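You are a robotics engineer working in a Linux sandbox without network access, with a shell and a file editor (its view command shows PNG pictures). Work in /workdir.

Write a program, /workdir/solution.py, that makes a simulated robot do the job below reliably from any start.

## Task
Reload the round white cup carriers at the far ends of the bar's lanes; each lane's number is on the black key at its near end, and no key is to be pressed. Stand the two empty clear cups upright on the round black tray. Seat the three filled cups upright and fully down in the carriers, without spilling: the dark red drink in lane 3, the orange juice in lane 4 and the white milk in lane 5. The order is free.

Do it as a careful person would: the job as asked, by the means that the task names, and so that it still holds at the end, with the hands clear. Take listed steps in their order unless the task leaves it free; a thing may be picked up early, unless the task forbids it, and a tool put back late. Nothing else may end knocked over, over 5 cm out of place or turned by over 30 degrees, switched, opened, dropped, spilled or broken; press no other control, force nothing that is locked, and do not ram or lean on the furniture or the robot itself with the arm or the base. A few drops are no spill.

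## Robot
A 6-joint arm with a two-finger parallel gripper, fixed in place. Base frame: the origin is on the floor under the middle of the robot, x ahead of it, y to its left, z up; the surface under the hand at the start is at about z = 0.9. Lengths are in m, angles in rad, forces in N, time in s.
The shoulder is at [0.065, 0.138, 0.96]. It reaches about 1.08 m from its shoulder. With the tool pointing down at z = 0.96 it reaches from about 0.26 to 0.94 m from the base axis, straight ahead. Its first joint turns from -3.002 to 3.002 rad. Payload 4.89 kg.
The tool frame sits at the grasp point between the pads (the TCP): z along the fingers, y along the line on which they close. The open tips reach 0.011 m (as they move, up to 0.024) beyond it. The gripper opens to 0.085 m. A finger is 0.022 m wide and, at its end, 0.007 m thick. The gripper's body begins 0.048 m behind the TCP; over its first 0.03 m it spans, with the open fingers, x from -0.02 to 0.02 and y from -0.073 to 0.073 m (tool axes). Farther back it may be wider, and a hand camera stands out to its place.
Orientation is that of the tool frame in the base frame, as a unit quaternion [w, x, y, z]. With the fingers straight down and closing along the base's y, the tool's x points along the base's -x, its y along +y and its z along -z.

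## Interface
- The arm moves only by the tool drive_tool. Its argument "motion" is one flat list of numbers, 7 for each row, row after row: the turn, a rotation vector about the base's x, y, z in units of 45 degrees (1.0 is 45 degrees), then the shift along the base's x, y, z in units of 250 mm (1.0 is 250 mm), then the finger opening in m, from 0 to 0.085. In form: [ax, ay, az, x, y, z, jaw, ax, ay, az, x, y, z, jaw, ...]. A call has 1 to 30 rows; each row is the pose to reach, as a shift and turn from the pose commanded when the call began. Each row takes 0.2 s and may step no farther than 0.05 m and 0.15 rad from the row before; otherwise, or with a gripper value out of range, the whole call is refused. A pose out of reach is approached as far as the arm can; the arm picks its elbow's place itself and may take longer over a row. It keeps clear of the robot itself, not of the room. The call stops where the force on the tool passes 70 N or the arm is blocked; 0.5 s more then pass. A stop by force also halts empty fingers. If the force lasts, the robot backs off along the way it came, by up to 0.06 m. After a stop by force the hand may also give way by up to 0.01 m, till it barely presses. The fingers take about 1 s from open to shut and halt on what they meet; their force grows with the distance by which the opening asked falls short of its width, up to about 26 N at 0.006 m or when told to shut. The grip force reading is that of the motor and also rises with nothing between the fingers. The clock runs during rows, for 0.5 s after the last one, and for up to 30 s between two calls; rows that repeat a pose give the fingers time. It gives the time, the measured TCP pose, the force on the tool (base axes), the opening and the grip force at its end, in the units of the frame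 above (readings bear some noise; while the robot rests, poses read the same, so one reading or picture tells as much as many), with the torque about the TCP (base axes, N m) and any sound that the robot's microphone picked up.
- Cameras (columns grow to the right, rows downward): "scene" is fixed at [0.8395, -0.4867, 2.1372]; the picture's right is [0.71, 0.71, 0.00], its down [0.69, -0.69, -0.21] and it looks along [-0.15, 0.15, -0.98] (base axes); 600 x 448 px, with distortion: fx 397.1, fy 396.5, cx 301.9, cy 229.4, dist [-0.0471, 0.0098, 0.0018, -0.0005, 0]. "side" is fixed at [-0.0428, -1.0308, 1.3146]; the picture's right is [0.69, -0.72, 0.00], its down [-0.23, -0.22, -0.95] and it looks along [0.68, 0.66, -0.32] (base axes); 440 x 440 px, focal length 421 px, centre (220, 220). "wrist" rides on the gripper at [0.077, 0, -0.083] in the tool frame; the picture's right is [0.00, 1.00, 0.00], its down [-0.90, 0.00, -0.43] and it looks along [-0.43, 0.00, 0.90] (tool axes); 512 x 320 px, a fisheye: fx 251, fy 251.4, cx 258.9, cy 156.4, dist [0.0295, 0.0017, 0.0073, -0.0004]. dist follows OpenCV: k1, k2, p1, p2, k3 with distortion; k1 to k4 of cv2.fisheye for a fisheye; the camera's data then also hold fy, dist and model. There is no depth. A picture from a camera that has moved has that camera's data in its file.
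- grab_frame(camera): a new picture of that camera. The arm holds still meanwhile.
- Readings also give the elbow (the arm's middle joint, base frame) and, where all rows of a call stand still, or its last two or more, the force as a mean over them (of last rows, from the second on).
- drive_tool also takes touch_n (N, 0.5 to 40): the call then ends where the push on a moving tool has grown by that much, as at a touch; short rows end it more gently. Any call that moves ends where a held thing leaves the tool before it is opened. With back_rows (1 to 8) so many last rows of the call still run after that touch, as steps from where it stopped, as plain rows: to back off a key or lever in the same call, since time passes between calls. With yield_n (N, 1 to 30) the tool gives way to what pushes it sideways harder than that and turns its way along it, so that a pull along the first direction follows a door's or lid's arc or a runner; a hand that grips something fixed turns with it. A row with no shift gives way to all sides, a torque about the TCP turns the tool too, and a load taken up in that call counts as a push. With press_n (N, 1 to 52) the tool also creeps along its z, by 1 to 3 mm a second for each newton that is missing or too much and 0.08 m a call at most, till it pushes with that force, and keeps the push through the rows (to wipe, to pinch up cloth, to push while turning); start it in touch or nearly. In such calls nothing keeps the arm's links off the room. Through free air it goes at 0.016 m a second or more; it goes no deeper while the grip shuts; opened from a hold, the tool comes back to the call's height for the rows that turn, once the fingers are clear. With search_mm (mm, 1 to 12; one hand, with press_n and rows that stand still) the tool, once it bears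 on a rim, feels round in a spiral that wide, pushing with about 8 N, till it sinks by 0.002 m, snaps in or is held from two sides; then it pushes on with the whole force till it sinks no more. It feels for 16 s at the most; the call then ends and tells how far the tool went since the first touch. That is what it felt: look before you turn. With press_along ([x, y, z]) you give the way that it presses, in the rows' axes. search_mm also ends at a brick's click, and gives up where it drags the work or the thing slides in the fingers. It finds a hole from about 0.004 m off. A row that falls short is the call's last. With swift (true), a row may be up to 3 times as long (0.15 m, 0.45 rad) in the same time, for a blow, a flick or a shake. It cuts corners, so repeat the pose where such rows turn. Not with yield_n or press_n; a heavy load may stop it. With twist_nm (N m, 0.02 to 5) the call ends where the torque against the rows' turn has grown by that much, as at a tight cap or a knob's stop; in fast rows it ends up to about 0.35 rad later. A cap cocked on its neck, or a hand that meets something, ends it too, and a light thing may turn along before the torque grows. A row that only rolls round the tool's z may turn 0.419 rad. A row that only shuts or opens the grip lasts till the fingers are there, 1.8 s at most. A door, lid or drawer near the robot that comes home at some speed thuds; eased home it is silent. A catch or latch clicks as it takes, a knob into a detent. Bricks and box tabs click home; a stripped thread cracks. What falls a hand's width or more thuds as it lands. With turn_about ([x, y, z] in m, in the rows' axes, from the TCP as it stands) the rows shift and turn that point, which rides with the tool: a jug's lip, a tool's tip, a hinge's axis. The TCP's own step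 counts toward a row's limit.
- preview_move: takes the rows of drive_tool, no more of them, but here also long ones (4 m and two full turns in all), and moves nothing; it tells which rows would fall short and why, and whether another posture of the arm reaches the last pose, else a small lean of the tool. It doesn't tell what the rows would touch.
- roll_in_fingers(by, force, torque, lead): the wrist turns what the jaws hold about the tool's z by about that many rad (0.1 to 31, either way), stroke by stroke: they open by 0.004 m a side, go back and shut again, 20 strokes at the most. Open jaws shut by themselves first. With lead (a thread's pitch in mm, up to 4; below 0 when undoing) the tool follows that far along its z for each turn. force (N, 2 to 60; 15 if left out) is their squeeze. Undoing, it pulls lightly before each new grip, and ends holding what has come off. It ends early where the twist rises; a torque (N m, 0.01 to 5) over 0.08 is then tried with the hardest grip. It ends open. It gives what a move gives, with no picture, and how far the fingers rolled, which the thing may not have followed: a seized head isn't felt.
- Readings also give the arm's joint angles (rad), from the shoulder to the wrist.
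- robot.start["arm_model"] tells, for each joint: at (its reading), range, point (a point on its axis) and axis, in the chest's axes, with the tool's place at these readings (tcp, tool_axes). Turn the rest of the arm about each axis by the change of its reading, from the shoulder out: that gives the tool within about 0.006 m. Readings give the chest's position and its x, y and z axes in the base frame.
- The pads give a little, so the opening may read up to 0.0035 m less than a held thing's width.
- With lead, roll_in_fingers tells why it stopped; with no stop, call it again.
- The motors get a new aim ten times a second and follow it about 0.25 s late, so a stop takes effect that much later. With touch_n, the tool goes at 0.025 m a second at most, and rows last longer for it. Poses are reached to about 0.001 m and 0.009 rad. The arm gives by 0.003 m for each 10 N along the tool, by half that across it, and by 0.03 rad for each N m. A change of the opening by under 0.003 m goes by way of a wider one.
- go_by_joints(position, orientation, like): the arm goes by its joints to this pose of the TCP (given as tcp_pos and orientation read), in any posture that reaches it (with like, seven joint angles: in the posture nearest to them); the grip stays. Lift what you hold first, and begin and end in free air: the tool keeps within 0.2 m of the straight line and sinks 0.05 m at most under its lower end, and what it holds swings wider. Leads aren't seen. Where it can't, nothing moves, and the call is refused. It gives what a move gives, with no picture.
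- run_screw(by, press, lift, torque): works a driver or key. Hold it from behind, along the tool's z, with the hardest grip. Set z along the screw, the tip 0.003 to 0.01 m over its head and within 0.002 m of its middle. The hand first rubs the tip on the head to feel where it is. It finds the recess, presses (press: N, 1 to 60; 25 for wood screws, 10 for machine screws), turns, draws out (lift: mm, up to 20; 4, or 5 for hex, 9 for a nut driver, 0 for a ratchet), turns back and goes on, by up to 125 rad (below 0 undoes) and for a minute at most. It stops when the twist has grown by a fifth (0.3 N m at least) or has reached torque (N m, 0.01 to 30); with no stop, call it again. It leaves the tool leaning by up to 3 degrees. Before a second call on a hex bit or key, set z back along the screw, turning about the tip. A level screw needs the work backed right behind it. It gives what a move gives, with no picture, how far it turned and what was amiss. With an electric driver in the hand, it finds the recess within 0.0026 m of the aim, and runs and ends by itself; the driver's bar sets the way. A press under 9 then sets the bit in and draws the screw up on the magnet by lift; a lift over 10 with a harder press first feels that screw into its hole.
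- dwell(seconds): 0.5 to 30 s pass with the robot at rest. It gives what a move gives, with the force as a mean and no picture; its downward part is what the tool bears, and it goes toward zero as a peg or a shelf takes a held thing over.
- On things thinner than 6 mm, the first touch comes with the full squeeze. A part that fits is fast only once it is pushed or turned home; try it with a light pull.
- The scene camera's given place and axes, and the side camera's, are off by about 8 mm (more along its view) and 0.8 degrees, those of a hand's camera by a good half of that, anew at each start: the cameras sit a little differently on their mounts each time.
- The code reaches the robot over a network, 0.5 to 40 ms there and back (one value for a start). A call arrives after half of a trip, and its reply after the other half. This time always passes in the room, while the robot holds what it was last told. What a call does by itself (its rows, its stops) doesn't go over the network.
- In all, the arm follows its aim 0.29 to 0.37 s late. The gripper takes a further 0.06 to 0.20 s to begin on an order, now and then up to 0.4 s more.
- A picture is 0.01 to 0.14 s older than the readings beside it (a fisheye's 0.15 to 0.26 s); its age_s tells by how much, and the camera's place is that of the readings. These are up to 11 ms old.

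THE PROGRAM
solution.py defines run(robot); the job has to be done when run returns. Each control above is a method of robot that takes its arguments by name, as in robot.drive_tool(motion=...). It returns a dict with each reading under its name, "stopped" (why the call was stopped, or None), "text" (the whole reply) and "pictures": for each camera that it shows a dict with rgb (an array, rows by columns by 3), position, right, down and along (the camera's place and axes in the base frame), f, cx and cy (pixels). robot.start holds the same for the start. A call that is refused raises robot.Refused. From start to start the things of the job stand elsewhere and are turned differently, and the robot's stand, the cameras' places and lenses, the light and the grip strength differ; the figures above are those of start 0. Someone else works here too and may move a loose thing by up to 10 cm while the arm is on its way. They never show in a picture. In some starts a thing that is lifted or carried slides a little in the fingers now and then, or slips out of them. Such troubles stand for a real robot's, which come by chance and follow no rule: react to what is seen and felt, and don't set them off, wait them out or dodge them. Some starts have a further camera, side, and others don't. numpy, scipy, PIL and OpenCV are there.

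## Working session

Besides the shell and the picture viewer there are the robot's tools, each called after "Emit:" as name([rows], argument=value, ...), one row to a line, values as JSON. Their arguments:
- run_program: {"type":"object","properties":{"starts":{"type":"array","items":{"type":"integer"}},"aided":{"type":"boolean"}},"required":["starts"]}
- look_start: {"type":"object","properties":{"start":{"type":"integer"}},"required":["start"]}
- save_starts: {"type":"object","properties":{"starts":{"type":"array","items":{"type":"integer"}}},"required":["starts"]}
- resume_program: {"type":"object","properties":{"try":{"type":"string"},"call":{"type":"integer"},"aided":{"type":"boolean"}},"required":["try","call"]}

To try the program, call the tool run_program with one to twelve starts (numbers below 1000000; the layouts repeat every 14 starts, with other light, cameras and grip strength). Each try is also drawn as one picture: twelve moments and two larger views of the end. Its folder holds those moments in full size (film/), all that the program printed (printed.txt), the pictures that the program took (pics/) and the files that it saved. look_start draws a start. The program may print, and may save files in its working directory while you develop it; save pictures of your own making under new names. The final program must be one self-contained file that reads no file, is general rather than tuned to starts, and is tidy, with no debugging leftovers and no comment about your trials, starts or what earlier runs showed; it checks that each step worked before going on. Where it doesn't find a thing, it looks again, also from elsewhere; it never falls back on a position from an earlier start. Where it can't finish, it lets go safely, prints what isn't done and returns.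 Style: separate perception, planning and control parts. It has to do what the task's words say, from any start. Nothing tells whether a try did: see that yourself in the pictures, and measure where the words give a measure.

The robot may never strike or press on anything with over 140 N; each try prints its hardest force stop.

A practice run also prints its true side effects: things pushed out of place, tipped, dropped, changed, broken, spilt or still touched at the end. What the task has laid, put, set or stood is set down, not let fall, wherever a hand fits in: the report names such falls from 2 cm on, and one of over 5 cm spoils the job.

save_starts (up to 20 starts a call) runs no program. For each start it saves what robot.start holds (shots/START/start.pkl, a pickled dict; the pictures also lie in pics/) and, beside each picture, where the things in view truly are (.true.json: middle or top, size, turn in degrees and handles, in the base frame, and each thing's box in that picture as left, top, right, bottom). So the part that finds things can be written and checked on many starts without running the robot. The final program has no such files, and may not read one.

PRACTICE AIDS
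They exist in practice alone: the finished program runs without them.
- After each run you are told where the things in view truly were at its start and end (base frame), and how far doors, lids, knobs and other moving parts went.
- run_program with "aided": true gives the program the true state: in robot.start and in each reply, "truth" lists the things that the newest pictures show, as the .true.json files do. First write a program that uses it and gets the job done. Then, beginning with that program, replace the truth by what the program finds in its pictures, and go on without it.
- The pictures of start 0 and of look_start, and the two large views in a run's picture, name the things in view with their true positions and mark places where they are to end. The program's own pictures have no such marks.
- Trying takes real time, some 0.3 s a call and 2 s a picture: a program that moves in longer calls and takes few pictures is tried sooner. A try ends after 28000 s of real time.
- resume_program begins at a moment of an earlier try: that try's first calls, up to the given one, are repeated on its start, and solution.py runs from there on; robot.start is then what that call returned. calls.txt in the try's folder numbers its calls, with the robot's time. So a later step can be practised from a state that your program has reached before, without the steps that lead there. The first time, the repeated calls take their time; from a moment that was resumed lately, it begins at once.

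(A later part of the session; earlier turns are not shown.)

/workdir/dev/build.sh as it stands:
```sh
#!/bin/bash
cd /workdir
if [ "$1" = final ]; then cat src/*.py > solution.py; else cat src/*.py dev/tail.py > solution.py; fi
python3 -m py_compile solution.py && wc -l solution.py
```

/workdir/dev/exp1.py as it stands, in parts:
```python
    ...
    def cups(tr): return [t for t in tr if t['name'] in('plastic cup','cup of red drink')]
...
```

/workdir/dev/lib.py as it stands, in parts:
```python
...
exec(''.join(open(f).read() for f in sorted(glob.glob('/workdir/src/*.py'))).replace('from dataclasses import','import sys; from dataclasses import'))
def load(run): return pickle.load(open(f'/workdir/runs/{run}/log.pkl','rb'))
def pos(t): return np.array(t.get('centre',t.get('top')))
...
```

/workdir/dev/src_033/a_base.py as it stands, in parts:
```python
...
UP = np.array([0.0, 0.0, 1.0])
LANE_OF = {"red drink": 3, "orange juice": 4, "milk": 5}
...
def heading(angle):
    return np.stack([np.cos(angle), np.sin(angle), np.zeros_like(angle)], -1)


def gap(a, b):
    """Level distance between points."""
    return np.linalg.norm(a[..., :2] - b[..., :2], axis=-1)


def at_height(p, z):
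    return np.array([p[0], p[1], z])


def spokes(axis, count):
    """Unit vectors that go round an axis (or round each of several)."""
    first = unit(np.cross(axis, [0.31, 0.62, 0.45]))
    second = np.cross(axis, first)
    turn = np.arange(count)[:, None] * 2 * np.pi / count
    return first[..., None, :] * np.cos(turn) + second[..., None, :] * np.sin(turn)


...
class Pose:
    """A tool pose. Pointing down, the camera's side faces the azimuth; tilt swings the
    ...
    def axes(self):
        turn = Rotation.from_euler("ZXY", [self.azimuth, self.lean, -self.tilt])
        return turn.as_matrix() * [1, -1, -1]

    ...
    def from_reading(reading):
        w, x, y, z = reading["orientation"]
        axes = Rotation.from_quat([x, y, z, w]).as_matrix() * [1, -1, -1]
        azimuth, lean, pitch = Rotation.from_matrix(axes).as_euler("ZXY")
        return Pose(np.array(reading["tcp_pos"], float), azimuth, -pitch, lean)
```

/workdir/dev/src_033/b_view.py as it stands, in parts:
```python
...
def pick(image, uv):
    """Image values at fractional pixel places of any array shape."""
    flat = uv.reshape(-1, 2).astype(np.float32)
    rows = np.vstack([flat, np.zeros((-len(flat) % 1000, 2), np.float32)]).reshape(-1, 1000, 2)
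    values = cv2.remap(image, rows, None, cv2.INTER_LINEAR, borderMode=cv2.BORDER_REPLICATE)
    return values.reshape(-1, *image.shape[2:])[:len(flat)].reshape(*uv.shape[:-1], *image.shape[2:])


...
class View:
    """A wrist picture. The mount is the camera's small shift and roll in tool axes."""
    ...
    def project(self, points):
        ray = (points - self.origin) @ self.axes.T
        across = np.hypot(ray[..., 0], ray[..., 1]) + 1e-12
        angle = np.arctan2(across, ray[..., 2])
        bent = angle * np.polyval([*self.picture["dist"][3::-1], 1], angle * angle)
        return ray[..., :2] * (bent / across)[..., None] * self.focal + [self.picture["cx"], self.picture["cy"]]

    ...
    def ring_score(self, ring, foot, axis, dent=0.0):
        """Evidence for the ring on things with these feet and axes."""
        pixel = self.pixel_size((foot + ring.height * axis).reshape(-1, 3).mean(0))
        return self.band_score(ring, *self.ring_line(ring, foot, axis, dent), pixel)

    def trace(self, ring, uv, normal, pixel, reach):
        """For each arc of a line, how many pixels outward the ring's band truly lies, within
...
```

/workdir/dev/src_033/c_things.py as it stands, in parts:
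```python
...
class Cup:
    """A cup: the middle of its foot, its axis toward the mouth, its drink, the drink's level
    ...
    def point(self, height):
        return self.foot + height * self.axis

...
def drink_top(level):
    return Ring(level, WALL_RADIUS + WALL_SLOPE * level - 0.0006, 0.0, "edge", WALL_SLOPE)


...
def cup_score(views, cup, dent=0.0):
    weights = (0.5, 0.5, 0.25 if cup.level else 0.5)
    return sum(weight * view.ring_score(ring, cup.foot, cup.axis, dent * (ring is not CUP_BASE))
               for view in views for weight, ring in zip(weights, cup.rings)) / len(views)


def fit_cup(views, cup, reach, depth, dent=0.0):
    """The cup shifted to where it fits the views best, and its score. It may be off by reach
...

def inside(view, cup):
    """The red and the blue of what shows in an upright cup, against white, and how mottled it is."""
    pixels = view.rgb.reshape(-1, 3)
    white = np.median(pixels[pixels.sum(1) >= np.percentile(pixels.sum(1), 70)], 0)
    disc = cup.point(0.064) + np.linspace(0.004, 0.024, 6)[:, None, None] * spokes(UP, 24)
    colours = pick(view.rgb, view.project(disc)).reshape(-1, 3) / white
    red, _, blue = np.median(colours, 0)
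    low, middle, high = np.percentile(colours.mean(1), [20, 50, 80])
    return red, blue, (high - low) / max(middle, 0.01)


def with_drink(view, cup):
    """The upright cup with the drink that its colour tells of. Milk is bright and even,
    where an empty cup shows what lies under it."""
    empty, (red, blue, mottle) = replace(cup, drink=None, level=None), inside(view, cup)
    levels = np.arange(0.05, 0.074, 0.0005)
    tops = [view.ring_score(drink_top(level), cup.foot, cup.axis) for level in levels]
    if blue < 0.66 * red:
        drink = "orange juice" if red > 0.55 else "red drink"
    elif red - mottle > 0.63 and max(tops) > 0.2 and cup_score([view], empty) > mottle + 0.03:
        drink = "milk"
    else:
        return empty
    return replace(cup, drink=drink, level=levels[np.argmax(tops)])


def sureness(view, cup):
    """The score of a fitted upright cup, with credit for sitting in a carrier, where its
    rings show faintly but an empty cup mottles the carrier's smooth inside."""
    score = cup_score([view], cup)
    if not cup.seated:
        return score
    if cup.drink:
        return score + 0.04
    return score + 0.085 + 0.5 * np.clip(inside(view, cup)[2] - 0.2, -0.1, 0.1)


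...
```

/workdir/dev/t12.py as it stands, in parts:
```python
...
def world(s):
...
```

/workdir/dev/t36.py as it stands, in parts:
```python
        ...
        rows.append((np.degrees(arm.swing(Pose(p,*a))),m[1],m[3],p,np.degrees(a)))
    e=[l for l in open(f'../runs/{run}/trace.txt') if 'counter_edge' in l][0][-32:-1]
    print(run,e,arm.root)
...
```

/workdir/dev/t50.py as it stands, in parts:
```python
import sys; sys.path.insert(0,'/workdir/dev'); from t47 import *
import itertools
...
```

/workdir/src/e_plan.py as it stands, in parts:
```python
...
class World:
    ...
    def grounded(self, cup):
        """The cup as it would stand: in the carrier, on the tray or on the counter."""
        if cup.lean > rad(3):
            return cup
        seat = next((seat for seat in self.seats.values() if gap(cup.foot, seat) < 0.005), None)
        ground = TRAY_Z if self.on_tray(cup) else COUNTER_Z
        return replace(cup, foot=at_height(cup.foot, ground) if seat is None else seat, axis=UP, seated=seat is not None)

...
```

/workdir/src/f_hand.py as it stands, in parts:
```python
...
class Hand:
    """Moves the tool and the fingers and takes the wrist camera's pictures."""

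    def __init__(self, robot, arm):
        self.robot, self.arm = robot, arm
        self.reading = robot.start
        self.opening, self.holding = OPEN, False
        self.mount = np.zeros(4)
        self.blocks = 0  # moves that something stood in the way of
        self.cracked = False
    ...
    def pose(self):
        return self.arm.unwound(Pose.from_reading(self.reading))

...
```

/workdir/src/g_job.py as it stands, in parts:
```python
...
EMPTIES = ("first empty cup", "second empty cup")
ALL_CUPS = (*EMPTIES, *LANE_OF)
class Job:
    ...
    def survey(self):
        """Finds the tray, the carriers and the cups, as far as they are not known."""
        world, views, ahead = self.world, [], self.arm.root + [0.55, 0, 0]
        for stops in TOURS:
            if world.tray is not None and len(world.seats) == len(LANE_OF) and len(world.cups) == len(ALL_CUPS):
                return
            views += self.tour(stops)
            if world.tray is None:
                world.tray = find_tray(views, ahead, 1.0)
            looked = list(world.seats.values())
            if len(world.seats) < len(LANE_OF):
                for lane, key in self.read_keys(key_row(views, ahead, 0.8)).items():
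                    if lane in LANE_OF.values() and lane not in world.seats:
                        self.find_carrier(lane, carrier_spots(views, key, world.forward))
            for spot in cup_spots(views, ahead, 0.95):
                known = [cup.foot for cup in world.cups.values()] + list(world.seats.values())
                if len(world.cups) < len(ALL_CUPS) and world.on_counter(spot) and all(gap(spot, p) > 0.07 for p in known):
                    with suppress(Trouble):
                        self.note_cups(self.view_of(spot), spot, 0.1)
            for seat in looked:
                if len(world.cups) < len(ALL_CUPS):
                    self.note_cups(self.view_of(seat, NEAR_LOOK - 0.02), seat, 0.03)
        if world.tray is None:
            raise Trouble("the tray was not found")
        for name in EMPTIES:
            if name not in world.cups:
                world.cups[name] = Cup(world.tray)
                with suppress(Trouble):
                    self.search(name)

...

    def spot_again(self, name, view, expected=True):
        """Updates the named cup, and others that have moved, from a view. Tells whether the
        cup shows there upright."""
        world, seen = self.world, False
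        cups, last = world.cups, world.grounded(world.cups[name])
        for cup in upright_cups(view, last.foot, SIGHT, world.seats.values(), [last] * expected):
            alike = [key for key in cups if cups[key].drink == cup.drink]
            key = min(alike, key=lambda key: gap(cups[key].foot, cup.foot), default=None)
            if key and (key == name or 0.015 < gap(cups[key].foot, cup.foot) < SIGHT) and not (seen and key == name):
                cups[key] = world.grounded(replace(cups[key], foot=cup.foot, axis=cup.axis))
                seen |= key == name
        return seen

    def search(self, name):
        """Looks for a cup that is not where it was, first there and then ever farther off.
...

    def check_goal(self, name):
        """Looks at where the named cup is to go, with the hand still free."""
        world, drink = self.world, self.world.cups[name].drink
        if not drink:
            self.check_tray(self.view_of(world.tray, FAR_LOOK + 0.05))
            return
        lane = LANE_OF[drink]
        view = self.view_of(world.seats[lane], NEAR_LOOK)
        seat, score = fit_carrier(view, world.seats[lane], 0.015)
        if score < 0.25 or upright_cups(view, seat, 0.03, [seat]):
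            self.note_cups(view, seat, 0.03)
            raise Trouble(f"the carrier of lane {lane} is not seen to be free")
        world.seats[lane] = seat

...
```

View /workdir/view/a.png

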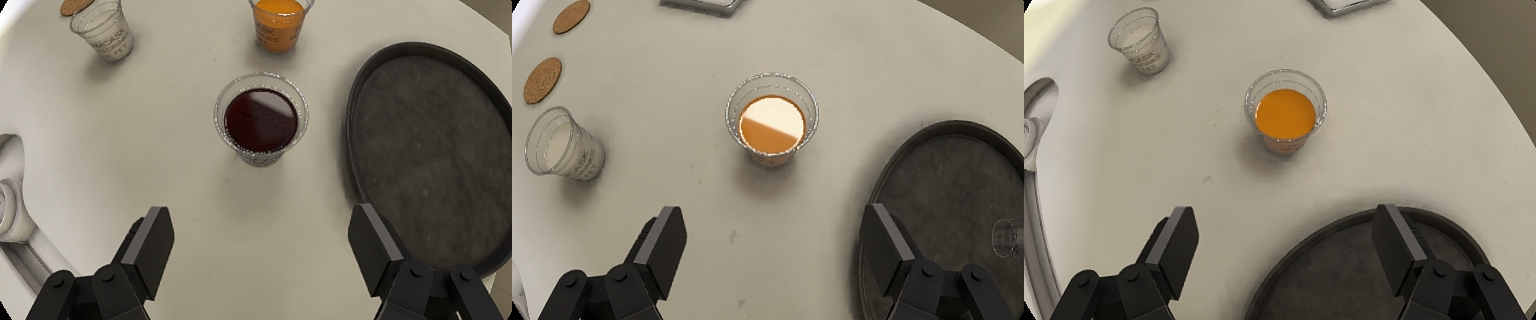

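```bash
cd /workdir; cat > dev/t51.py <<'E'
import sys; sys.path.insert(0,'/workdir/dev'); import pv; from pv import *
import pickle,re
def patches(view,cup):
    pixels = view.rgb.reshape(-1, 3)
    white = np.median(pixels[pixels.sum(1) >= np.percentile(pixels.sum(1), 70)], 0)
    disc = cup.point(0.064) + np.linspace(0.012, 0.026, 6)[:, None] * spokes(UP, 24).reshape(6, 4, 1, 3)
    near = heading(np.arctan2(*(view.origin-cup.foot)[1::-1]) + np.linspace(-0.7,0.7,8)).reshape(2,4,1,3)
    wall = cup.foot + np.linspace(0.015,0.04,6)[:,None]*UP + 0.025*near
    return np.median((pick(view.rgb, view.project(np.vstack([disc,wall])))/white).reshape(8,-1,3),1)
out=[]
for run in sys.argv[2:]:
    st,L=pickle.load(open(f'runs/{run}/log.pkl','rb')); tr=open(f'runs/{run}/trace.txt').read()
    m=np.array(re.search(r'find_mount tour \[(.*?)\]',tr).group(1).split(),float)
    for line in tr.split('\n'):
        w=line.split()
        if len(w)<3 or w[2] not in('note_cups','spot_again','check_goal'): continue
        n=int(w[1])-1; tag,_,d,last=L[n]; v=View(d['pictures']['wrist'],Pose.from_reading(last),m)
        for name,p in re.findall(r'(None|milk|orange juice|red drink) \[(.*?)\]',line):
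            c=Cup(np.array(p.split(),float)); out.append((run,n,name,c.foot,patches(v,c),inside(v,c)))
pickle.dump(out,open(sys.argv[1],'wb'))
E
R=$(ls runs/03[0-5]*/log.pkl runs/016*/log.pkl runs/015*/log.pkl | cut -d/ -f2); python3 dev/t51.py dev/col.pkl $R; python3 - <<'E'
import pickle,numpy as np
O=pickle.load(open('/workdir/dev/col.pkl','rb'))
for name in('None','milk','orange juice','red drink'):
    S=[o for o in O if o[2]==name]; r=np.array([(o[4][:,2]/o[4][:,0]) for o in S]); k=r.argmin(1); red=np.array([o[4][i,0] for o,i in zip(S,k)])
    print(name,len(S),'min ratio',np.percentile(r.min(1),[0,1,5,50,95,100]).round(2),'wall',np.percentile(r[:,6:].min(1),[0,1,50,95,100]).round(2),'red',np.percentile(red,[0,1,50,99,100]).round(2))
    if name in('None','milk'):
        for i in np.argsort(r.min(1))[:16 if name=='None' else 4]: print('   ',S[i][0],S[i][1],S[i][3].round(2),r[i].round(2),red[i].round(2))
E
```

```text
Traceback (most recent call last):
  File "/workdir/dev/t51.py", line 13, in <module>
    m=np.array(re.search(r'find_mount tour \[(.*?)\]',tr).group(1).split(),float)
               ^^^^^^^^^^^^^^^^^^^^^^^^^^^^^^^^^^^^^^^^^^^^^^^^
AttributeError: 'NoneType' object has no attribute 'group'
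Traceback (most recent call last):
  File "<stdin>", line 2, in <module>
FileNotFoundError: [Errno 2] No such file or directory: '/workdir/dev/col.pkl'
```

```bash
cd /workdir; R=$(grep -l "find_mount tour" runs/03[0-5]*/trace.txt runs/01[56]*/trace.txt | cut -d/ -f2); echo $R | wc -w; python3 dev/t51.py dev/col.pkl $R; cat > dev/t52.py <<'E'
import pickle,numpy as np
O=pickle.load(open('/workdir/dev/col.pkl','rb'))
for name in('None','milk','orange juice','red drink'):
    S=[o for o in O if o[2]==name]; r=np.array([(o[4][:,2]/o[4][:,0]) for o in S]); k=r.argmin(1); red=np.array([o[4][i,0] for o,i in zip(S,k)])
    print(name,len(S),'min ratio',np.percentile(r.min(1),[0,1,5,50,95,100]).round(2),'wall',np.percentile(r[:,6:].min(1),[0,1,50,95,100]).round(2),'red',np.percentile(red,[0,1,50,99,100]).round(2))
    if name in('None','milk'):
        for i in np.argsort(r.min(1))[:16 if name=='None' else 4]: print('   ',S[i][0],S[i][1],S[i][3].round(2),r[i].round(2),red[i].round(2))
E
python3 dev/t52.py
```

```text
34
None 315 min ratio [0.31 0.32 0.89 0.95 1.04 1.09] wall [0.46 0.47 1.   1.1  1.15] red [0.17 0.23 0.54 1.06 1.06]
    035_start2 51 [ 0.75 -0.6   0.89] [0.99 1.   1.   1.   0.31 0.32 0.51 0.49] 1.06
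    035_start2 48 [ 0.75 -0.6   0.89] [0.98 1.   0.99 0.99 0.32 0.32 0.5  0.48] 1.05
    035_start2 63 [ 0.75 -0.6   0.89] [0.99 1.   0.99 0.99 0.32 0.32 0.54 0.49] 1.06
    035_start2 45 [ 0.75 -0.6   0.89] [0.99 1.   1.   0.99 0.32 0.32 0.48 0.48] 1.06
    035_start2 60 [ 0.75 -0.6   0.89] [0.99 0.99 0.99 0.98 0.32 0.32 0.46 0.47] 1.06
    035_start2 42 [ 0.75 -0.6   0.89] [1.   1.   1.   0.99 0.33 0.32 0.53 0.47] 1.05
    035_start2 66 [ 0.75 -0.6   0.89] [1.02 1.02 1.01 1.01 0.32 0.32 0.5  0.47] 1.06
    035_start2 54 [ 0.75 -0.6   0.9 ] [1.02 1.02 1.02 1.01 0.33 0.33 0.53 0.46] 1.06
    035_start2 69 [ 0.75 -0.6   0.89] [1.03 1.03 1.03 1.02 0.33 0.33 0.5  0.48] 1.06
    035_start2 57 [ 0.75 -0.6   0.89] [1.09 1.08 1.08 1.07 0.33 0.33 0.46 0.49] 1.05
    032_start135 76 [ 0.5  -0.33  0.9 ] [0.97 0.99 0.81 0.93 0.9  0.92 0.97 0.96] 0.17
    035_start9 97 [ 0.55 -0.2   0.9 ] [0.87 0.88 0.92 0.87 0.92 0.87 0.86 0.85] 0.22
    035_start9 97 [ 0.49 -0.33  0.9 ] [0.91 0.98 0.91 0.87 0.9  0.89 0.96 0.96] 0.27
    035_start9 98 [ 0.55 -0.2   0.9 ] [0.97 0.9  0.88 0.9  0.89 0.95 1.01 1.02] 0.24
    015_start11 75 [ 0.51 -0.3   0.91] [0.91 0.98 0.9  0.91 0.91 0.88 0.98 0.98] 0.25
    032_start135 76 [ 0.56 -0.2   0.9 ] [0.91 0.93 0.89 0.92 0.93 0.91 0.99 0.98] 0.28
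milk 126 min ratio [0.83 0.85 0.85 0.91 0.99 1.01] wall [0.83 0.85 0.93 0.99 1.01] red [0.54 0.55 0.78 0.96 0.97]
    016_start23 19 [ 0.94 -0.36  0.9 ] [0.92 0.91 0.91 0.92 0.91 0.91 0.83 0.86] 0.59
    032_start135 19 [ 0.94 -0.36  0.9 ] [0.93 0.93 0.92 0.94 0.92 0.92 0.84 0.87] 0.6
    016_start24 17 [ 0.88 -0.44  0.9 ] [0.9  0.89 0.9  0.9  0.89 0.9  0.86 0.85] 0.56
    015_start3 48 [ 0.92 -0.3   0.9 ] [0.88 0.86 0.85 0.87 0.87 0.87 0.86 0.87] 0.8
orange juice 125 min ratio [0.05 0.06 0.07 0.09 0.2  0.5 ] wall [0.08 0.12 0.62 0.74 0.93] red [0.69 0.75 0.94 1.01 1.01]
red drink 110 min ratio [0.08 0.1  0.12 0.16 0.2  0.26] wall [0.86 0.86 0.96 1.13 1.16] red [0.14 0.14 0.18 0.2  0.2 ]
```

```bash
cd /workdir; python3 - <<'E'
import pickle,numpy as np
O=pickle.load(open('/workdir/dev/col.pkl','rb'))
for name in('None','milk','orange juice','red drink'):
    S=[o for o in O if o[2]==name and not(name=='None' and o[0]=='035_start2' and o[3][0]>.7 and o[3][0]<.8)]
    wall=np.array([o[4][6:,0].max() for o in S]); top=np.array([o[4][:6,0].min() for o in S]); tmax=np.array([o[4][:6,0].max() for o in S])
    print(name,'wall',np.percentile(wall,[0,5,50,95,100]).round(2),'darkest top',np.percentile(top,[0,5,50,95,100]).round(2),'brightest',np.percentile(tmax,[0,50,95,100]).round(2),'top/wall',np.percentile(top/wall,[50,95,100]).round(2))
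    if name=='red drink':
        for i in np.argsort(-tmax)[:4]: print(S[i][0],S[i][1],S[i][4][:,0].round(2),(S[i][4][:,2]/S[i][4][:,0]).round(2))
    if name=='orange juice':
        for i in np.argsort([-(o[4][:,2]/o[4][:,0]).min() for o in S])[:3]: print(S[i][0],S[i][1],S[i][4][:,0].round(2),(S[i][4][:,2]/S[i][4][:,0]).round(2))
E
```

```text
None wall [0.22 0.33 0.53 0.82 0.9 ] darkest top [0.17 0.24 0.49 0.7  0.81] brightest [0.27 0.73 0.88 0.94] top/wall [0.78 1.06 1.11]
milk wall [0.43 0.57 0.61 0.69 0.92] darkest top [0.77 0.79 0.86 0.95 0.98] brightest [0.85 0.93 1.   1.03] top/wall [1.37 1.62 2.2 ]
orange juice wall [0.49 0.55 0.64 0.9  0.94] darkest top [0.65 0.83 0.88 0.92 0.97] brightest [0.74 0.95 1.11 1.31] top/wall [1.36 1.61 1.75]
032_start136 55 [0.65 0.74 0.73 0.73 0.68 0.65 0.89 0.9 ] [0.53 0.52 0.5  0.5  0.51 0.56 0.93 0.93]
032_start128 61 [0.72 0.74 0.74 0.73 0.73 0.69 0.88 0.89] [0.54 0.52 0.51 0.5  0.51 0.48 0.93 0.93]
032_start138 41 [1.29 0.96 0.88 0.95 0.98 0.99 0.51 0.57] [0.95 0.52 0.33 0.3  0.32 0.45 0.59 0.62]
red drink wall [0.28 0.36 0.46 0.52 0.65] darkest top [0.14 0.14 0.17 0.18 0.19] brightest [0.16 0.19 0.2  0.25] top/wall [0.37 0.41 0.58]
035_start2 20 [0.24 0.24 0.25 0.2  0.18 0.19 0.49 0.49] [0.7  0.75 0.72 0.19 0.22 0.25 0.99 0.97]
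032_start129 17 [0.18 0.18 0.2  0.2  0.19 0.18 0.44 0.46] [0.18 0.18 0.17 0.15 0.17 0.18 0.97 0.96]
031_start21 17 [0.18 0.18 0.2  0.2  0.18 0.17 0.61 0.57] [0.17 0.18 0.16 0.16 0.17 0.17 1.02 0.98]
015_start11 72 [0.19 0.2  0.19 0.2  0.2  0.19 0.52 0.51] [0.21 0.23 0.22 0.22 0.22 0.21 1.07 1.08]
```

```bash
cd /workdir; sed -i 's/patches(v,c),inside(v,c)))/patches(v,c),inside(v,c),cup_score([v],c)))/' dev/t51.py; R=$(grep -l "find_mount tour" runs/03[0-5]*/trace.txt runs/01[56]*/trace.txt | cut -d/ -f2); python3 dev/t51.py dev/col.pkl $R; python3 - <<'E'
import pickle,numpy as np
O=pickle.load(open('/workdir/dev/col.pkl','rb'))
for name in('orange juice','red drink'):
    S=sorted([o for o in O if o[2]==name],key=lambda o:o[6])
    print(name,[(o[0][2:],o[1],*o[3][:2].round(2).tolist(),round(float(o[6]),2)) for o in S[:7]],np.percentile([o[6] for o in S],[10,50]).round(2))
E
```

```text
orange juice [('6_start23', 74, 0.96, 0.27, 0.11), ('2_start128', 61, 1.11, -0.52, 0.13), ('2_start136', 55, 1.15, -0.45, 0.13), ('1_start20', 76, 1.01, 0.22, 0.15), ('2_start130', 74, 1.01, 0.22, 0.15), ('1_start4', 80, 1.0, 0.22, 0.15), ('1_start21', 72, 1.0, 0.02, 0.16)] [0.18 0.33]
red drink [('1_start21', 15, 0.75, -0.42, 0.12), ('1_start21', 17, 0.75, -0.42, 0.12), ('1_start20', 13, 0.9, -0.47, 0.13), ('6_start15', 71, 0.99, 0.28, 0.13), ('2_start130', 14, 0.55, -0.28, 0.13), ('1_start15', 71, 0.99, 0.28, 0.13), ('1_start4', 15, 0.55, -0.28, 0.13)] [0.14 0.2 ]
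```

```bash
cd /workdir; python3 - <<'E'
p='src/c_things.py'; s=open(p).read()
a=s.index('def inside('); b=s.index('def sureness(')
s=s[:a]+'''def inside(view, cup):
    """The colours that show in each of six sectors of an upright cup, against white."""
    pixels = view.rgb.reshape(-1, 3)
    white = np.median(pixels[pixels.sum(1) >= np.percentile(pixels.sum(1), 70)], 0)
    disc = cup.point(0.064) + np.linspace(0.004, 0.024, 6)[:, None] * spokes(UP, 24)[:, None]
    return pick(view.rgb, view.project(disc)).reshape(6, -1, 3) / white


def mottle(colours):
    """How uneven these colours are, glare aside."""
    low, middle, high = np.percentile(colours.mean(-1).clip(0.01, 1), [20, 50, 80])
    return (high - low) / middle


def with_drink(view, cup):
    """The upright cup with the drink that its most coloured sector tells of; a lamp's glare may
    whiten the others. Milk is bright and even, where an empty cup shows what lies under it."""
    empty, colours = replace(cup, drink=None, level=None), inside(view, cup)
    red, _, blue = min(np.median(colours, 1), key=lambda colour: colour[2] / (colour[0] + 1e-6))
    levels, uneven = np.arange(0.05, 0.074, 0.0005), mottle(colours)
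    tops = [view.ring_score(drink_top(level), cup.foot, cup.axis) for level in levels]
    if blue < 0.44 * red:
        drink = "orange juice" if red > 0.45 else "red drink"
    elif np.median(colours[..., 0]) - uneven > 0.63 and max(tops) > 0.2 and cup_score([view], empty) > uneven + 0.03:
        drink = "milk"
    else:
        return empty
    return replace(cup, drink=drink, level=levels[np.argmax(tops)])


'''+s[b:]
s=s.replace('np.clip(inside(view, cup)[2] - 0.2, -0.1, 0.1)','np.clip(mottle(inside(view, cup)) - 0.2, -0.1, 0.1)')
open(p,'w').write(s)
p='src/g_job.py'; s=open(p).read()
s=s.replace('''[last] * expected):
            alike =''','''[last] * expected):
            if expected and not (cup.drink or cup.seated) and gap(cup.foot, last.foot) < 0.01:
                cup = replace(cup, drink=last.drink)  # glare may hide the drink
            alike =''')
s=s.replace('''                cups[key] = world.grounded(replace(cups[key], foot=cup.foot, axis=cup.axis))
''','''                cups[key] = world.grounded(replace(cup, level=cups[key].level or cup.level))
''')
s=s.replace('''        for name in EMPTIES:
            if name not in world.cups:
                world.cups[name] = Cup(world.tray)
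''','''        for name in ALL_CUPS:
            if name not in world.cups:
                world.cups[name] = Cup(world.tray, drink=name if name in LANE_OF else None)
''')
open(p,'w').write(s)
E
cat > dev/t53.py <<'E'
import sys; sys.path.insert(0,'/workdir/dev'); import pv; from pv import *
import pickle,re,types
old=types.ModuleType('old'); sys.modules['old']=old; exec(''.join(open(f).read() for f in sorted(glob.glob('/workdir/dev/src_033/*.py'))),old.__dict__)
N=0
for run in sys.argv[1:]:
    st,L=pickle.load(open(f'runs/{run}/log.pkl','rb')); tr=open(f'runs/{run}/trace.txt').read()
    m=np.array(re.search(r'find_mount tour \[(.*?)\]',tr).group(1).split(),float)
    seats=[np.array(x.split(),float) for x in re.findall(r'fit_carrier find_carrier \[(.*?)\] 0\.[3-9]',tr)]
    for line in tr.split('\n'):
        w=line.split()
        if len(w)<3 or w[2] not in('note_cups','spot_again','check_goal'): continue
        n=int(w[1])-1; tag,_,d,last=L[n]; v=View(d['pictures']['wrist'],Pose.from_reading(last),m)
        aim=at_height(v.pose.p+v.pose.axes[:,2]*(v.pose.p[2]-0.958)/-v.pose.axes[2,2],.9)
        G=[Cup(s,seated=True) for s in seats if gap(s,aim)<.15]+[Cup(np.array(p.split(),float)) for _,p in re.findall(r'(None|milk|orange juice|red drink) \[(.*?)\]',line) if all(gap(np.array(p.split(),float),s)>.02 for s in seats)]
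        for g in G:
            c=fit_cup([v],g,.006,.004)[0]; a,b=old.with_drink(v,c),with_drink(v,c); N+=1
            sa,sb=old.sureness(v,a),sureness(v,b)
            if (a.drink!=b.drink and max(sa,sb)>.15) or abs(sa-sb)>.01: print(run,n,tag[:20],c.foot[:2].round(2),a.drink,'%.2f'%sa,'->',b.drink,'%.2f'%sb)
print(N)
E
R=($(grep -l "find_mount tour" runs/03[0-5]*/trace.txt runs/01[56]*/trace.txt | cut -d/ -f2)); python3 dev/t53.py ${R[@]:0:17} > /tmp/a.txt 2>&1 & python3 dev/t53.py ${R[@]:17} > /tmp/b.txt 2>&1; wait; cat /tmp/a.txt /tmp/b.txt | head -40
```

```text
032_start128 61 pick_upright [ 1.11 -0.52] orange juice 0.24 -> None 0.13
032_start136 55 search [ 1.15 -0.45] orange juice 0.25 -> None 0.13
382
035_start2 42 pick_upright [ 0.75 -0.6 ] None 0.41 -> orange juice 0.57
035_start2 45 pick_upright [ 0.75 -0.6 ] None 0.40 -> orange juice 0.56
035_start2 48 pick_upright [ 0.75 -0.6 ] None 0.42 -> orange juice 0.58
035_start2 51 pick_upright [ 0.75 -0.6 ] None 0.41 -> orange juice 0.56
035_start2 54 pick_upright [ 0.75 -0.6 ] None 0.38 -> orange juice 0.54
035_start2 57 pick_upright [ 0.75 -0.6 ] None 0.37 -> orange juice 0.52
035_start2 60 pick_upright [ 0.75 -0.6 ] None 0.41 -> orange juice 0.57
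035_start2 63 pick_upright [ 0.75 -0.6 ] None 0.42 -> orange juice 0.58
035_start2 66 pick_upright [ 0.75 -0.6 ] None 0.43 -> orange juice 0.59
035_start2 69 pick_upright [ 0.75 -0.6 ] None 0.40 -> orange juice 0.56
420
```

```bash
cd /workdir; bash dev/build.sh
```

```text
1570 solution.py
```

Emit:
run_program(starts=[32,136,31,3,4,20,19,26])

```text
start 32: the program ran to its end; ended at 468 s after 214 calls; force stops 0; side effects: none; picture: runs/036_start32/film.png
truly, at the start (base frame, m): plastic cup middle [1.005, 0.22, 0.937], turned -90.0 degrees; round tray middle [0.49, -0.573, 0.912], turned 77.0 degrees; plastic cup middle [1.012, -0.05, 0.937], turned -90.0 degrees; cup of red drink middle [0.553, -0.277, 0.941], turned 33.0 degrees; third lane cup seat top [0.995, 0.476, 0.896], turned -90.0 degrees; plastic cup middle [0.912, -0.528, 0.941], turned 16.0 degrees; fourth lane cup seat top [1.005, 0.22, 0.896], turned -90.0 degrees; plastic cup middle [0.943, -0.409, 0.941], turned 14.0 degrees; fifth lane cup seat top [1.012, -0.05, 0.896], turned -90.0 degrees; fifth lane key middle [0.345, -0.135, 0.904], slid to -0.0 (shut 0.0, open 0.003); bar power switch middle [0.308, -0.41, 0.756], turned to 90.0 degrees (shut 0.0, open 90.0)
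truly, at the end (base frame, m): plastic cup middle [0.513, -0.512, 0.945], turned -150.0 degrees; round tray middle [0.49, -0.573, 0.912], turned 77.0 degrees; plastic cup middle [0.428, -0.603, 0.945], turned -142.0 degrees; cup of red drink middle [0.994, 0.477, 0.937], turned 89.0 degrees; third lane cup seat top [0.995, 0.476, 0.896], turned -90.0 degrees; plastic cup middle [1.005, 0.22, 0.937], turned 58.0 degrees; fourth lane cup seat top [1.005, 0.22, 0.896], turned -90.0 degrees; plastic cup middle [1.013, -0.05, 0.937], turned 39.0 degrees; fifth lane cup seat top [1.012, -0.05, 0.896], turned -90.0 degrees; fifth lane key middle [0.345, -0.135, 0.904], slid to -0.0 (shut 0.0, open 0.003)
truly, parts that move: fifth lane key slides from 0 (shut) to 3 (open) mm: -0 at the start, -0 to -0 on the way, -0 at the end; bar power switch turns from 0 (shut) to 90 (open) degrees: 90 at the start, 90 to 90 on the way, 90 at the end; fourth lane key slides from 0 (shut) to 3 (open) mm: -0 at the start, -0 to -0 on the way, -0 at the end; third lane key slides from 0 (shut) to 3 (open) mm: -0 at the start, -0 to -0 on the way, -0 at the end; third cup carrier slides from 0 (shut) to 591 (open) mm: 0 at the start, 0 to 0 on the way, 0 at the end; fourth cup carrier slides from 0 (shut) to 599 (open) mm: 0 at the start, 0 to 0 on the way, 0 at the end; fifth cup carrier slides from 0 (shut) to 605 (open) mm: 0 at the start, 0 to 0 on the way, 0 at the end; second lane key slides from 0 (shut) to 3 (open) mm: -0 at the start, -0 to -0 on the way, -0 at the end
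All cups are in place.

start 136: the program ran to its end; ended at 441 s after 213 calls; force stops 0; side effects: none; picture: runs/036_start136/film.png
truly, at the start (base frame, m): plastic cup middle [1.005, 0.22, 0.937], turned -90.0 degrees; round tray middle [0.515, -0.772, 0.912], turned -180.0 degrees; plastic cup middle [1.012, -0.05, 0.937], turned -90.0 degrees; cup of red drink middle [0.88, -0.293, 0.941], turned 48.0 degrees; third lane cup seat top [0.995, 0.476, 0.896], turned -90.0 degrees; plastic cup middle [0.828, -0.588, 0.941], turned 177.0 degrees; fourth lane cup seat top [1.005, 0.22, 0.896], turned -90.0 degrees; plastic cup middle [0.876, -0.437, 0.941], turned 87.0 degrees; fifth lane cup seat top [1.012, -0.05, 0.896], turned -90.0 degrees; fifth lane key middle [0.345, -0.135, 0.904], slid to -0.0 (shut 0.0, open 0.003)
truly, at the end (base frame, m): plastic cup middle [0.573, -0.727, 0.945], turned -158.0 degrees; round tray middle [0.515, -0.772, 0.912], turned -180.0 degrees; plastic cup middle [0.443, -0.799, 0.945], turned -149.0 degrees; cup of red drink middle [0.993, 0.477, 0.937], turned 95.0 degrees; third lane cup seat top [0.995, 0.476, 0.896], turned -90.0 degrees; plastic cup middle [1.005, 0.221, 0.937], turned -135.0 degrees; fourth lane cup seat top [1.005, 0.22, 0.896], turned -90.0 degrees; plastic cup middle [1.012, -0.049, 0.937], turned 112.0 degrees; fifth lane cup seat top [1.012, -0.05, 0.896], turned -90.0 degrees
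truly, parts that move: fifth lane key slides from 0 (shut) to 3 (open) mm: -0 at the start, -0 to -0 on the way, -0 at the end; fourth lane key slides from 0 (shut) to 3 (open) mm: -0 at the start, -0 to -0 on the way, -0 at the end; third lane key slides from 0 (shut) to 3 (open) mm: -0 at the start, -0 to -0 on the way, -0 at the end; third cup carrier slides from 0 (shut) to 591 (open) mm: 0 at the start, 0 to 0 on the way, 0 at the end; fourth cup carrier slides from 0 (shut) to 599 (open) mm: 0 at the start, 0 to 0 on the way, 0 at the end; fifth cup carrier slides from 0 (shut) to 605 (open) mm: 0 at the start, 0 to 0 on the way, 0 at the end; second cup carrier slides from 0 (shut) to 609 (open) mm: 0 at the start, 0 to 0 on the way, 0 at the end
All cups are in place.

start 31: the program ran to its end; ended at 454 s after 215 calls; force stops 0; side effects: none; picture: runs/036_start31/film.png
truly, at the start (base frame, m): plastic cup middle [1.005, 0.22, 0.937], turned -90.0 degrees; round tray middle [0.462, -0.624, 0.912], turned -21.0 degrees; plastic cup middle [1.012, -0.05, 0.937], turned -90.0 degrees; cup of red drink middle [0.577, -0.27, 0.941], turned 102.0 degrees; third lane cup seat top [0.995, 0.476, 0.896], turned -90.0 degrees; plastic cup middle [0.883, -0.515, 0.941], turned -14.0 degrees; fourth lane cup seat top [1.005, 0.22, 0.896], turned -90.0 degrees; plastic cup middle [0.924, -0.304, 0.941], turned 158.0 degrees; fifth lane cup seat top [1.012, -0.05, 0.896], turned -90.0 degrees; fourth lane key middle [0.345, 0.155, 0.904], slid to -0.0 (shut 0.0, open 0.003)
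truly, at the end (base frame, m): plastic cup middle [0.499, -0.567, 0.945], turned -155.0 degrees; round tray middle [0.462, -0.624, 0.912], turned -21.0 degrees; plastic cup middle [0.4, -0.643, 0.945], turned -146.0 degrees; cup of red drink middle [0.993, 0.477, 0.937], turned 157.0 degrees; third lane cup seat top [0.995, 0.476, 0.896], turned -90.0 degrees; plastic cup middle [1.003, 0.22, 0.937], turned 32.0 degrees; fourth lane cup seat top [1.005, 0.22, 0.896], turned -90.0 degrees; plastic cup middle [1.011, -0.05, 0.937], turned 171.0 degrees; fifth lane cup seat top [1.012, -0.05, 0.896], turned -90.0 degrees
truly, parts that move: fourth lane key slides from 0 (shut) to 3 (open) mm: -0 at the start, -0 to -0 on the way, -0 at the end; third lane key slides from 0 (shut) to 3 (open) mm: -0 at the start, -0 to -0 on the way, -0 at the end; third cup carrier slides from 0 (shut) to 591 (open) mm: 0 at the start, 0 to 0 on the way, 0 at the end; fourth cup carrier slides from 0 (shut) to 599 (open) mm: 0 at the start, 0 to 0 on the way, 0 at the end; fifth cup carrier slides from 0 (shut) to 605 (open) mm: 0 at the start, 0 to 0 on the way, 0 at the end; fifth lane key slides from 0 (shut) to 3 (open) mm: -0 at the start, -0 to -0 on the way, -0 at the end; second lane key slides from 0 (shut) to 3 (open) mm: -0 at the start, -0 to -0 on the way, -0 at the end; second cup carrier slides from 0 (shut) to 609 (open) mm: 0 at the start, 0 to 0 on the way, 0 at the end
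All cups are in place.

start 3: the program ran to its end; ended at 452 s after 215 calls; force stops 0; side effects: none; picture: runs/036_start3/film.png
truly, at the start (base frame, m): plastic cup middle [1.005, 0.22, 0.937], turned -90.0 degrees; round tray middle [0.462, -0.624, 0.912], turned -21.0 degrees; plastic cup middle [1.012, -0.05, 0.937], turned -90.0 degrees; cup of red drink middle [0.577, -0.27, 0.941], turned 102.0 degrees; third lane cup seat top [0.995, 0.476, 0.896], turned -90.0 degrees; plastic cup middle [0.883, -0.515, 0.941], turned -14.0 degrees; fourth lane cup seat top [1.005, 0.22, 0.896], turned -90.0 degrees; plastic cup middle [0.924, -0.304, 0.941], turned 158.0 degrees; fifth lane cup seat top [1.012, -0.05, 0.896], turned -90.0 degrees; fourth lane key middle [0.345, 0.155, 0.904], slid to -0.0 (shut 0.0, open 0.003); fifth lane key middle [0.345, -0.135, 0.904], slid to -0.0 (shut 0.0, open 0.003)
truly, at the end (base frame, m): plastic cup middle [0.493, -0.573, 0.945], turned -157.0 degrees; round tray middle [0.462, -0.624, 0.912], turned -21.0 degrees; plastic cup middle [0.393, -0.65, 0.945], turned -149.0 degrees; cup of red drink middle [0.994, 0.476, 0.937], turned 161.0 degrees; third lane cup seat top [0.995, 0.476, 0.896], turned -90.0 degrees; plastic cup middle [1.004, 0.221, 0.937], turned 31.0 degrees; fourth lane cup seat top [1.005, 0.22, 0.896], turned -90.0 degrees; plastic cup middle [1.011, -0.051, 0.937], turned 172.0 degrees; fifth lane cup seat top [1.012, -0.05, 0.896], turned -90.0 degrees; bar power switch middle [0.308, -0.41, 0.756], turned to 90.0 degrees (shut 0.0, open 90.0)
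truly, parts that move: fourth lane key slides from 0 (shut) to 3 (open) mm: -0 at the start, -0 to -0 on the way, -0 at the end; fifth lane key slides from 0 (shut) to 3 (open) mm: -0 at the start, -0 to -0 on the way, -0 at the end; third lane key slides from 0 (shut) to 3 (open) mm: -0 at the start, -0 to -0 on the way, -0 at the end; third cup carrier slides from 0 (shut) to 591 (open) mm: 0 at the start, 0 to 0 on the way, 0 at the end; fourth cup carrier slides from 0 (shut) to 599 (open) mm: 0 at the start, 0 to 0 on the way, 0 at the end; fifth cup carrier slides from 0 (shut) to 605 (open) mm: 0 at the start, 0 to 0 on the way, 0 at the end; bar power switch turns from 0 (shut) to 90 (open) degrees: 90 at the start, 90 to 90 on the way, 90 at the end; second lane key slides from 0 (shut) to 3 (open) mm: -0 at the start, -0 to -0 on the way, -0 at the end
All cups are in place.

start 4: the program ran to its end; ended at 453 s after 212 calls; force stops 0; side effects: none; picture: runs/036_start4/film.png
truly, at the start (base frame, m): plastic cup middle [1.005, 0.22, 0.937], turned -90.0 degrees; round tray middle [0.49, -0.573, 0.912], turned 77.0 degrees; plastic cup middle [1.012, -0.05, 0.937], turned -90.0 degrees; cup of red drink middle [0.553, -0.277, 0.941], turned 33.0 degrees; third lane cup seat top [0.995, 0.476, 0.896], turned -90.0 degrees; plastic cup middle [0.912, -0.528, 0.941], turned 16.0 degrees; fourth lane cup seat top [1.005, 0.22, 0.896], turned -90.0 degrees; plastic cup middle [0.943, -0.409, 0.941], turned 14.0 degrees; fifth lane cup seat top [1.012, -0.05, 0.896], turned -90.0 degrees; fourth lane key middle [0.345, 0.155, 0.904], slid to -0.0 (shut 0.0, open 0.003); fifth lane key middle [0.345, -0.135, 0.904], slid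 to -0.0 (shut 0.0, open 0.003)
truly, at the end (base frame, m): plastic cup middle [0.534, -0.506, 0.945], turned -151.0 degrees; round tray middle [0.49, -0.573, 0.912], turned 77.0 degrees; plastic cup middle [0.427, -0.599, 0.945], turned -146.0 degrees; cup of red drink middle [0.993, 0.477, 0.937], turned 87.0 degrees; third lane cup seat top [0.995, 0.476, 0.896], turned -90.0 degrees; plastic cup middle [1.005, 0.222, 0.937], turned 58.0 degrees; fourth lane cup seat top [1.005, 0.22, 0.896], turned -90.0 degrees; plastic cup middle [1.011, -0.049, 0.937], turned 36.0 degrees; fifth lane cup seat top [1.012, -0.05, 0.896], turned -90.0 degrees; bar power switch middle [0.308, -0.41, 0.756], turned to 90.0 degrees (shut 0.0, open 90.0); fifth lane key middle [0.345, -0.135, 0.904], slid to -0.0 (shut 0.0, open 0.003)
truly, parts that move: fourth lane key slides from 0 (shut) to 3 (open) mm: -0 at the start, -0 to -0 on the way, -0 at the end; fifth lane key slides from 0 (shut) to 3 (open) mm: -0 at the start, -0 to -0 on the way, -0 at the end; third lane key slides from 0 (shut) to 3 (open) mm: -0 at the start, -0 to -0 on the way, -0 at the end; third cup carrier slides from 0 (shut) to 591 (open) mm: 0 at the start, 0 to 0 on the way, 0 at the end; fourth cup carrier slides from 0 (shut) to 599 (open) mm: 0 at the start, 0 to 0 on the way, 0 at the end; fifth cup carrier slides from 0 (shut) to 605 (open) mm: 0 at the start, 0 to 0 on the way, 0 at the end; bar power switch turns from 0 (shut) to 90 (open) degrees: 90 at the start, 90 to 90 on the way, 90 at the end; second lane key slides from 0 (shut) to 3 (open) mm: -0 at the start, -0 to -0 on the way, -0 at the end
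All cups are in place.

start 20: the program ran to its end; ended at 493 s after 231 calls; force stops 0; side effects: none; picture: runs/036_start20/film.png
truly, at the start (base frame, m): plastic cup middle [1.005, 0.22, 0.937], turned -90.0 degrees; round tray middle [0.44, -0.435, 0.912], turned 173.0 degrees; plastic cup middle [1.012, -0.05, 0.937], turned -90.0 degrees; cup of red drink middle [0.904, -0.47, 0.941], turned -85.0 degrees; third lane cup seat top [0.995, 0.476, 0.896], turned -90.0 degrees; plastic cup middle [0.729, -0.497, 0.941], turned 135.0 degrees; fourth lane cup seat top [1.005, 0.22, 0.896], turned -90.0 degrees; plastic cup middle [0.879, -0.331, 0.941], turned 22.0 degrees; fifth lane cup seat top [1.012, -0.05, 0.896], turned -90.0 degrees; fourth lane key middle [0.345, 0.155, 0.904], slid to -0.0 (shut 0.0, open 0.003); third lane key middle [0.345, 0.439, 0.904], slid to -0.0 (shut 0.0, open 0.003)
truly, at the end (base frame, m): plastic cup middle [0.396, -0.493, 0.945], turned -122.0 degrees; round tray middle [0.44, -0.435, 0.912], turned 173.0 degrees; plastic cup middle [0.511, -0.42, 0.945], turned -126.0 degrees; cup of red drink middle [0.995, 0.476, 0.937], turned -29.0 degrees; third lane cup seat top [0.995, 0.476, 0.896], turned -90.0 degrees; plastic cup middle [1.004, 0.221, 0.937], turned -175.0 degrees; fourth lane cup seat top [1.005, 0.22, 0.896], turned -90.0 degrees; plastic cup middle [1.011, -0.05, 0.937], turned 41.0 degrees; fifth lane cup seat top [1.012, -0.05, 0.896], turned -90.0 degrees; bar power switch middle [0.308, -0.41, 0.756], turned to 90.0 degrees (shut 0.0, open 90.0); fifth lane key middle [0.345, -0.135, 0.904], slid to -0.0 (shut 0.0, open 0.003)
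truly, parts that move: fourth lane key slides from 0 (shut) to 3 (open) mm: -0 at the start, -0 to -0 on the way, -0 at the end; third lane key slides from 0 (shut) to 3 (open) mm: -0 at the start, -0 to -0 on the way, -0 at the end; fourth cup carrier slides from 0 (shut) to 599 (open) mm: 0 at the start, 0 to 0 on the way, 0 at the end; fifth cup carrier slides from 0 (shut) to 605 (open) mm: 0 at the start, 0 to 0 on the way, 0 at the end; fifth lane key slides from 0 (shut) to 3 (open) mm: -0 at the start, -0 to -0 on the way, -0 at the end; bar power switch turns from 0 (shut) to 90 (open) degrees: 90 at the start, 90 to 90 on the way, 90 at the end; second lane key slides from 0 (shut) to 3 (open) mm: -0 at the start, -0 to -0 on the way, -0 at the end; third cup carrier slides from 0 (shut) to 591 (open) mm: 0 at the start, 0 to 0 on the way, 0 at the end
second empty cup: a cup slipped out of the fingers
All cups are in place.

start 19: the program ran to its end; ended at 481 s after 228 calls; force stops 0; side effects: none; picture: runs/036_start19/film.png
truly, at the start (base frame, m): plastic cup middle [1.005, 0.22, 0.937], turned -90.0 degrees; round tray middle [0.46, -0.654, 0.912], turned 71.0 degrees; plastic cup middle [1.012, -0.05, 0.937], turned -90.0 degrees; cup of red drink middle [0.988, -0.376, 0.941], turned -35.0 degrees; third lane cup seat top [0.995, 0.476, 0.896], turned -90.0 degrees; plastic cup middle [0.783, -0.582, 0.941], turned -129.0 degrees; fourth lane cup seat top [1.005, 0.22, 0.896], turned -90.0 degrees; plastic cup middle [0.862, -0.379, 0.941], turned 84.0 degrees; fifth lane cup seat top [1.012, -0.05, 0.896], turned -90.0 degrees; fifth lane key middle [0.345, -0.135, 0.904], slid to -0.0 (shut 0.0, open 0.003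)
truly, at the end (base frame, m): plastic cup middle [0.5, -0.604, 0.945], turned 40.0 degrees; round tray middle [0.46, -0.654, 0.912], turned 71.0 degrees; plastic cup middle [0.398, -0.674, 0.945], turned -151.0 degrees; cup of red drink middle [0.994, 0.475, 0.937], turned 13.0 degrees; third lane cup seat top [0.995, 0.476, 0.896], turned -90.0 degrees; plastic cup middle [1.004, 0.22, 0.937], turned -77.0 degrees; fourth lane cup seat top [1.005, 0.22, 0.896], turned -90.0 degrees; plastic cup middle [1.012, -0.05, 0.937], turned 106.0 degrees; fifth lane cup seat top [1.012, -0.05, 0.896], turned -90.0 degrees
truly, parts that move: fifth lane key slides from 0 (shut) to 3 (open) mm: -0 at the start, -0 to -0 on the way, -0 at the end; fourth lane key slides from 0 (shut) to 3 (open) mm: -0 at the start, -0 to -0 on the way, -0 at the end; third lane key slides from 0 (shut) to 3 (open) mm: -0 at the start, -0 to -0 on the way, -0 at the end; fourth cup carrier slides from 0 (shut) to 599 (open) mm: 0 at the start, 0 to 0 on the way, 0 at the end; fifth cup carrier slides from 0 (shut) to 605 (open) mm: 0 at the start, 0 to 0 on the way, 0 at the end; second lane key slides from 0 (shut) to 3 (open) mm: -0 at the start, -0 to -0 on the way, -0 at the end; third cup carrier slides from 0 (shut) to 591 (open) mm: 0 at the start, 0 to 0 on the way, 0 at the end; second cup carrier slides from 0 (shut) to 609 (open) mm: 0 at the start, 0 to 0 on the way, 0 at the end
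second empty cup: a cup slipped out of the fingers
All cups are in place.

start 26: the program ran to its end; ended at 462 s after 213 calls; force stops 0; side effects: none; picture: runs/036_start26/film.png
truly, at the start (base frame, m): plastic cup middle [1.005, 0.22, 0.937], turned -90.0 degrees; round tray middle [0.436, -0.435, 0.912], turned -6.0 degrees; plastic cup middle [1.012, -0.05, 0.937], turned -90.0 degrees; cup of red drink middle [0.804, -0.279, 0.941], turned 85.0 degrees; third lane cup seat top [0.995, 0.476, 0.896], turned -90.0 degrees; plastic cup middle [0.932, -0.437, 0.941], turned -17.0 degrees; fourth lane cup seat top [1.005, 0.22, 0.896], turned -90.0 degrees; plastic cup middle [0.98, -0.304, 0.941], turned -99.0 degrees; fifth lane cup seat top [1.012, -0.05, 0.896], turned -90.0 degrees; fourth lane key middle [0.345, 0.155, 0.904], slid to -0.0 (shut 0.0, open 0.003); third lane key middle [0.345, 0.439, 0.904], slid to -0.0 (shut 0.0, open 0.003)
truly, at the end (base frame, m): plastic cup middle [0.416, -0.496, 0.945], turned -157.0 degrees; round tray middle [0.436, -0.435, 0.912], turned -6.0 degrees; plastic cup middle [0.506, -0.406, 0.945], turned -129.0 degrees; cup of red drink middle [0.994, 0.477, 0.937], turned 137.0 degrees; third lane cup seat top [0.995, 0.476, 0.896], turned -90.0 degrees; plastic cup middle [1.003, 0.22, 0.937], turned 24.0 degrees; fourth lane cup seat top [1.005, 0.22, 0.896], turned -90.0 degrees; plastic cup middle [1.012, -0.049, 0.937], turned -84.0 degrees; fifth lane cup seat top [1.012, -0.05, 0.896], turned -90.0 degrees; bar power switch middle [0.308, -0.41, 0.756], turned to 90.0 degrees (shut 0.0, open 90.0); fifth lane key middle [0.345, -0.135, 0.904], slid to -0.0 (shut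 0.0, open 0.003)
truly, parts that move: fourth lane key slides from 0 (shut) to 3 (open) mm: -0 at the start, -0 to -0 on the way, -0 at the end; third lane key slides from 0 (shut) to 3 (open) mm: -0 at the start, -0 to -0 on the way, -0 at the end; third cup carrier slides from 0 (shut) to 591 (open) mm: 0 at the start, 0 to 0 on the way, 0 at the end; fourth cup carrier slides from 0 (shut) to 599 (open) mm: 0 at the start, 0 to 0 on the way, 0 at the end; fifth cup carrier slides from 0 (shut) to 605 (open) mm: 0 at the start, 0 to 0 on the way, 0 at the end; fifth lane key slides from 0 (shut) to 3 (open) mm: -0 at the start, -0 to -0 on the way, -0 at the end; bar power switch turns from 0 (shut) to 90 (open) degrees: 90 at the start, 90 to 90 on the way, 90 at the end; second cup carrier slides from 0 (shut) to 609 (open) mm: 0 at the start, 0 to 0 on the way, 0 at the end
All cups are in place.
```

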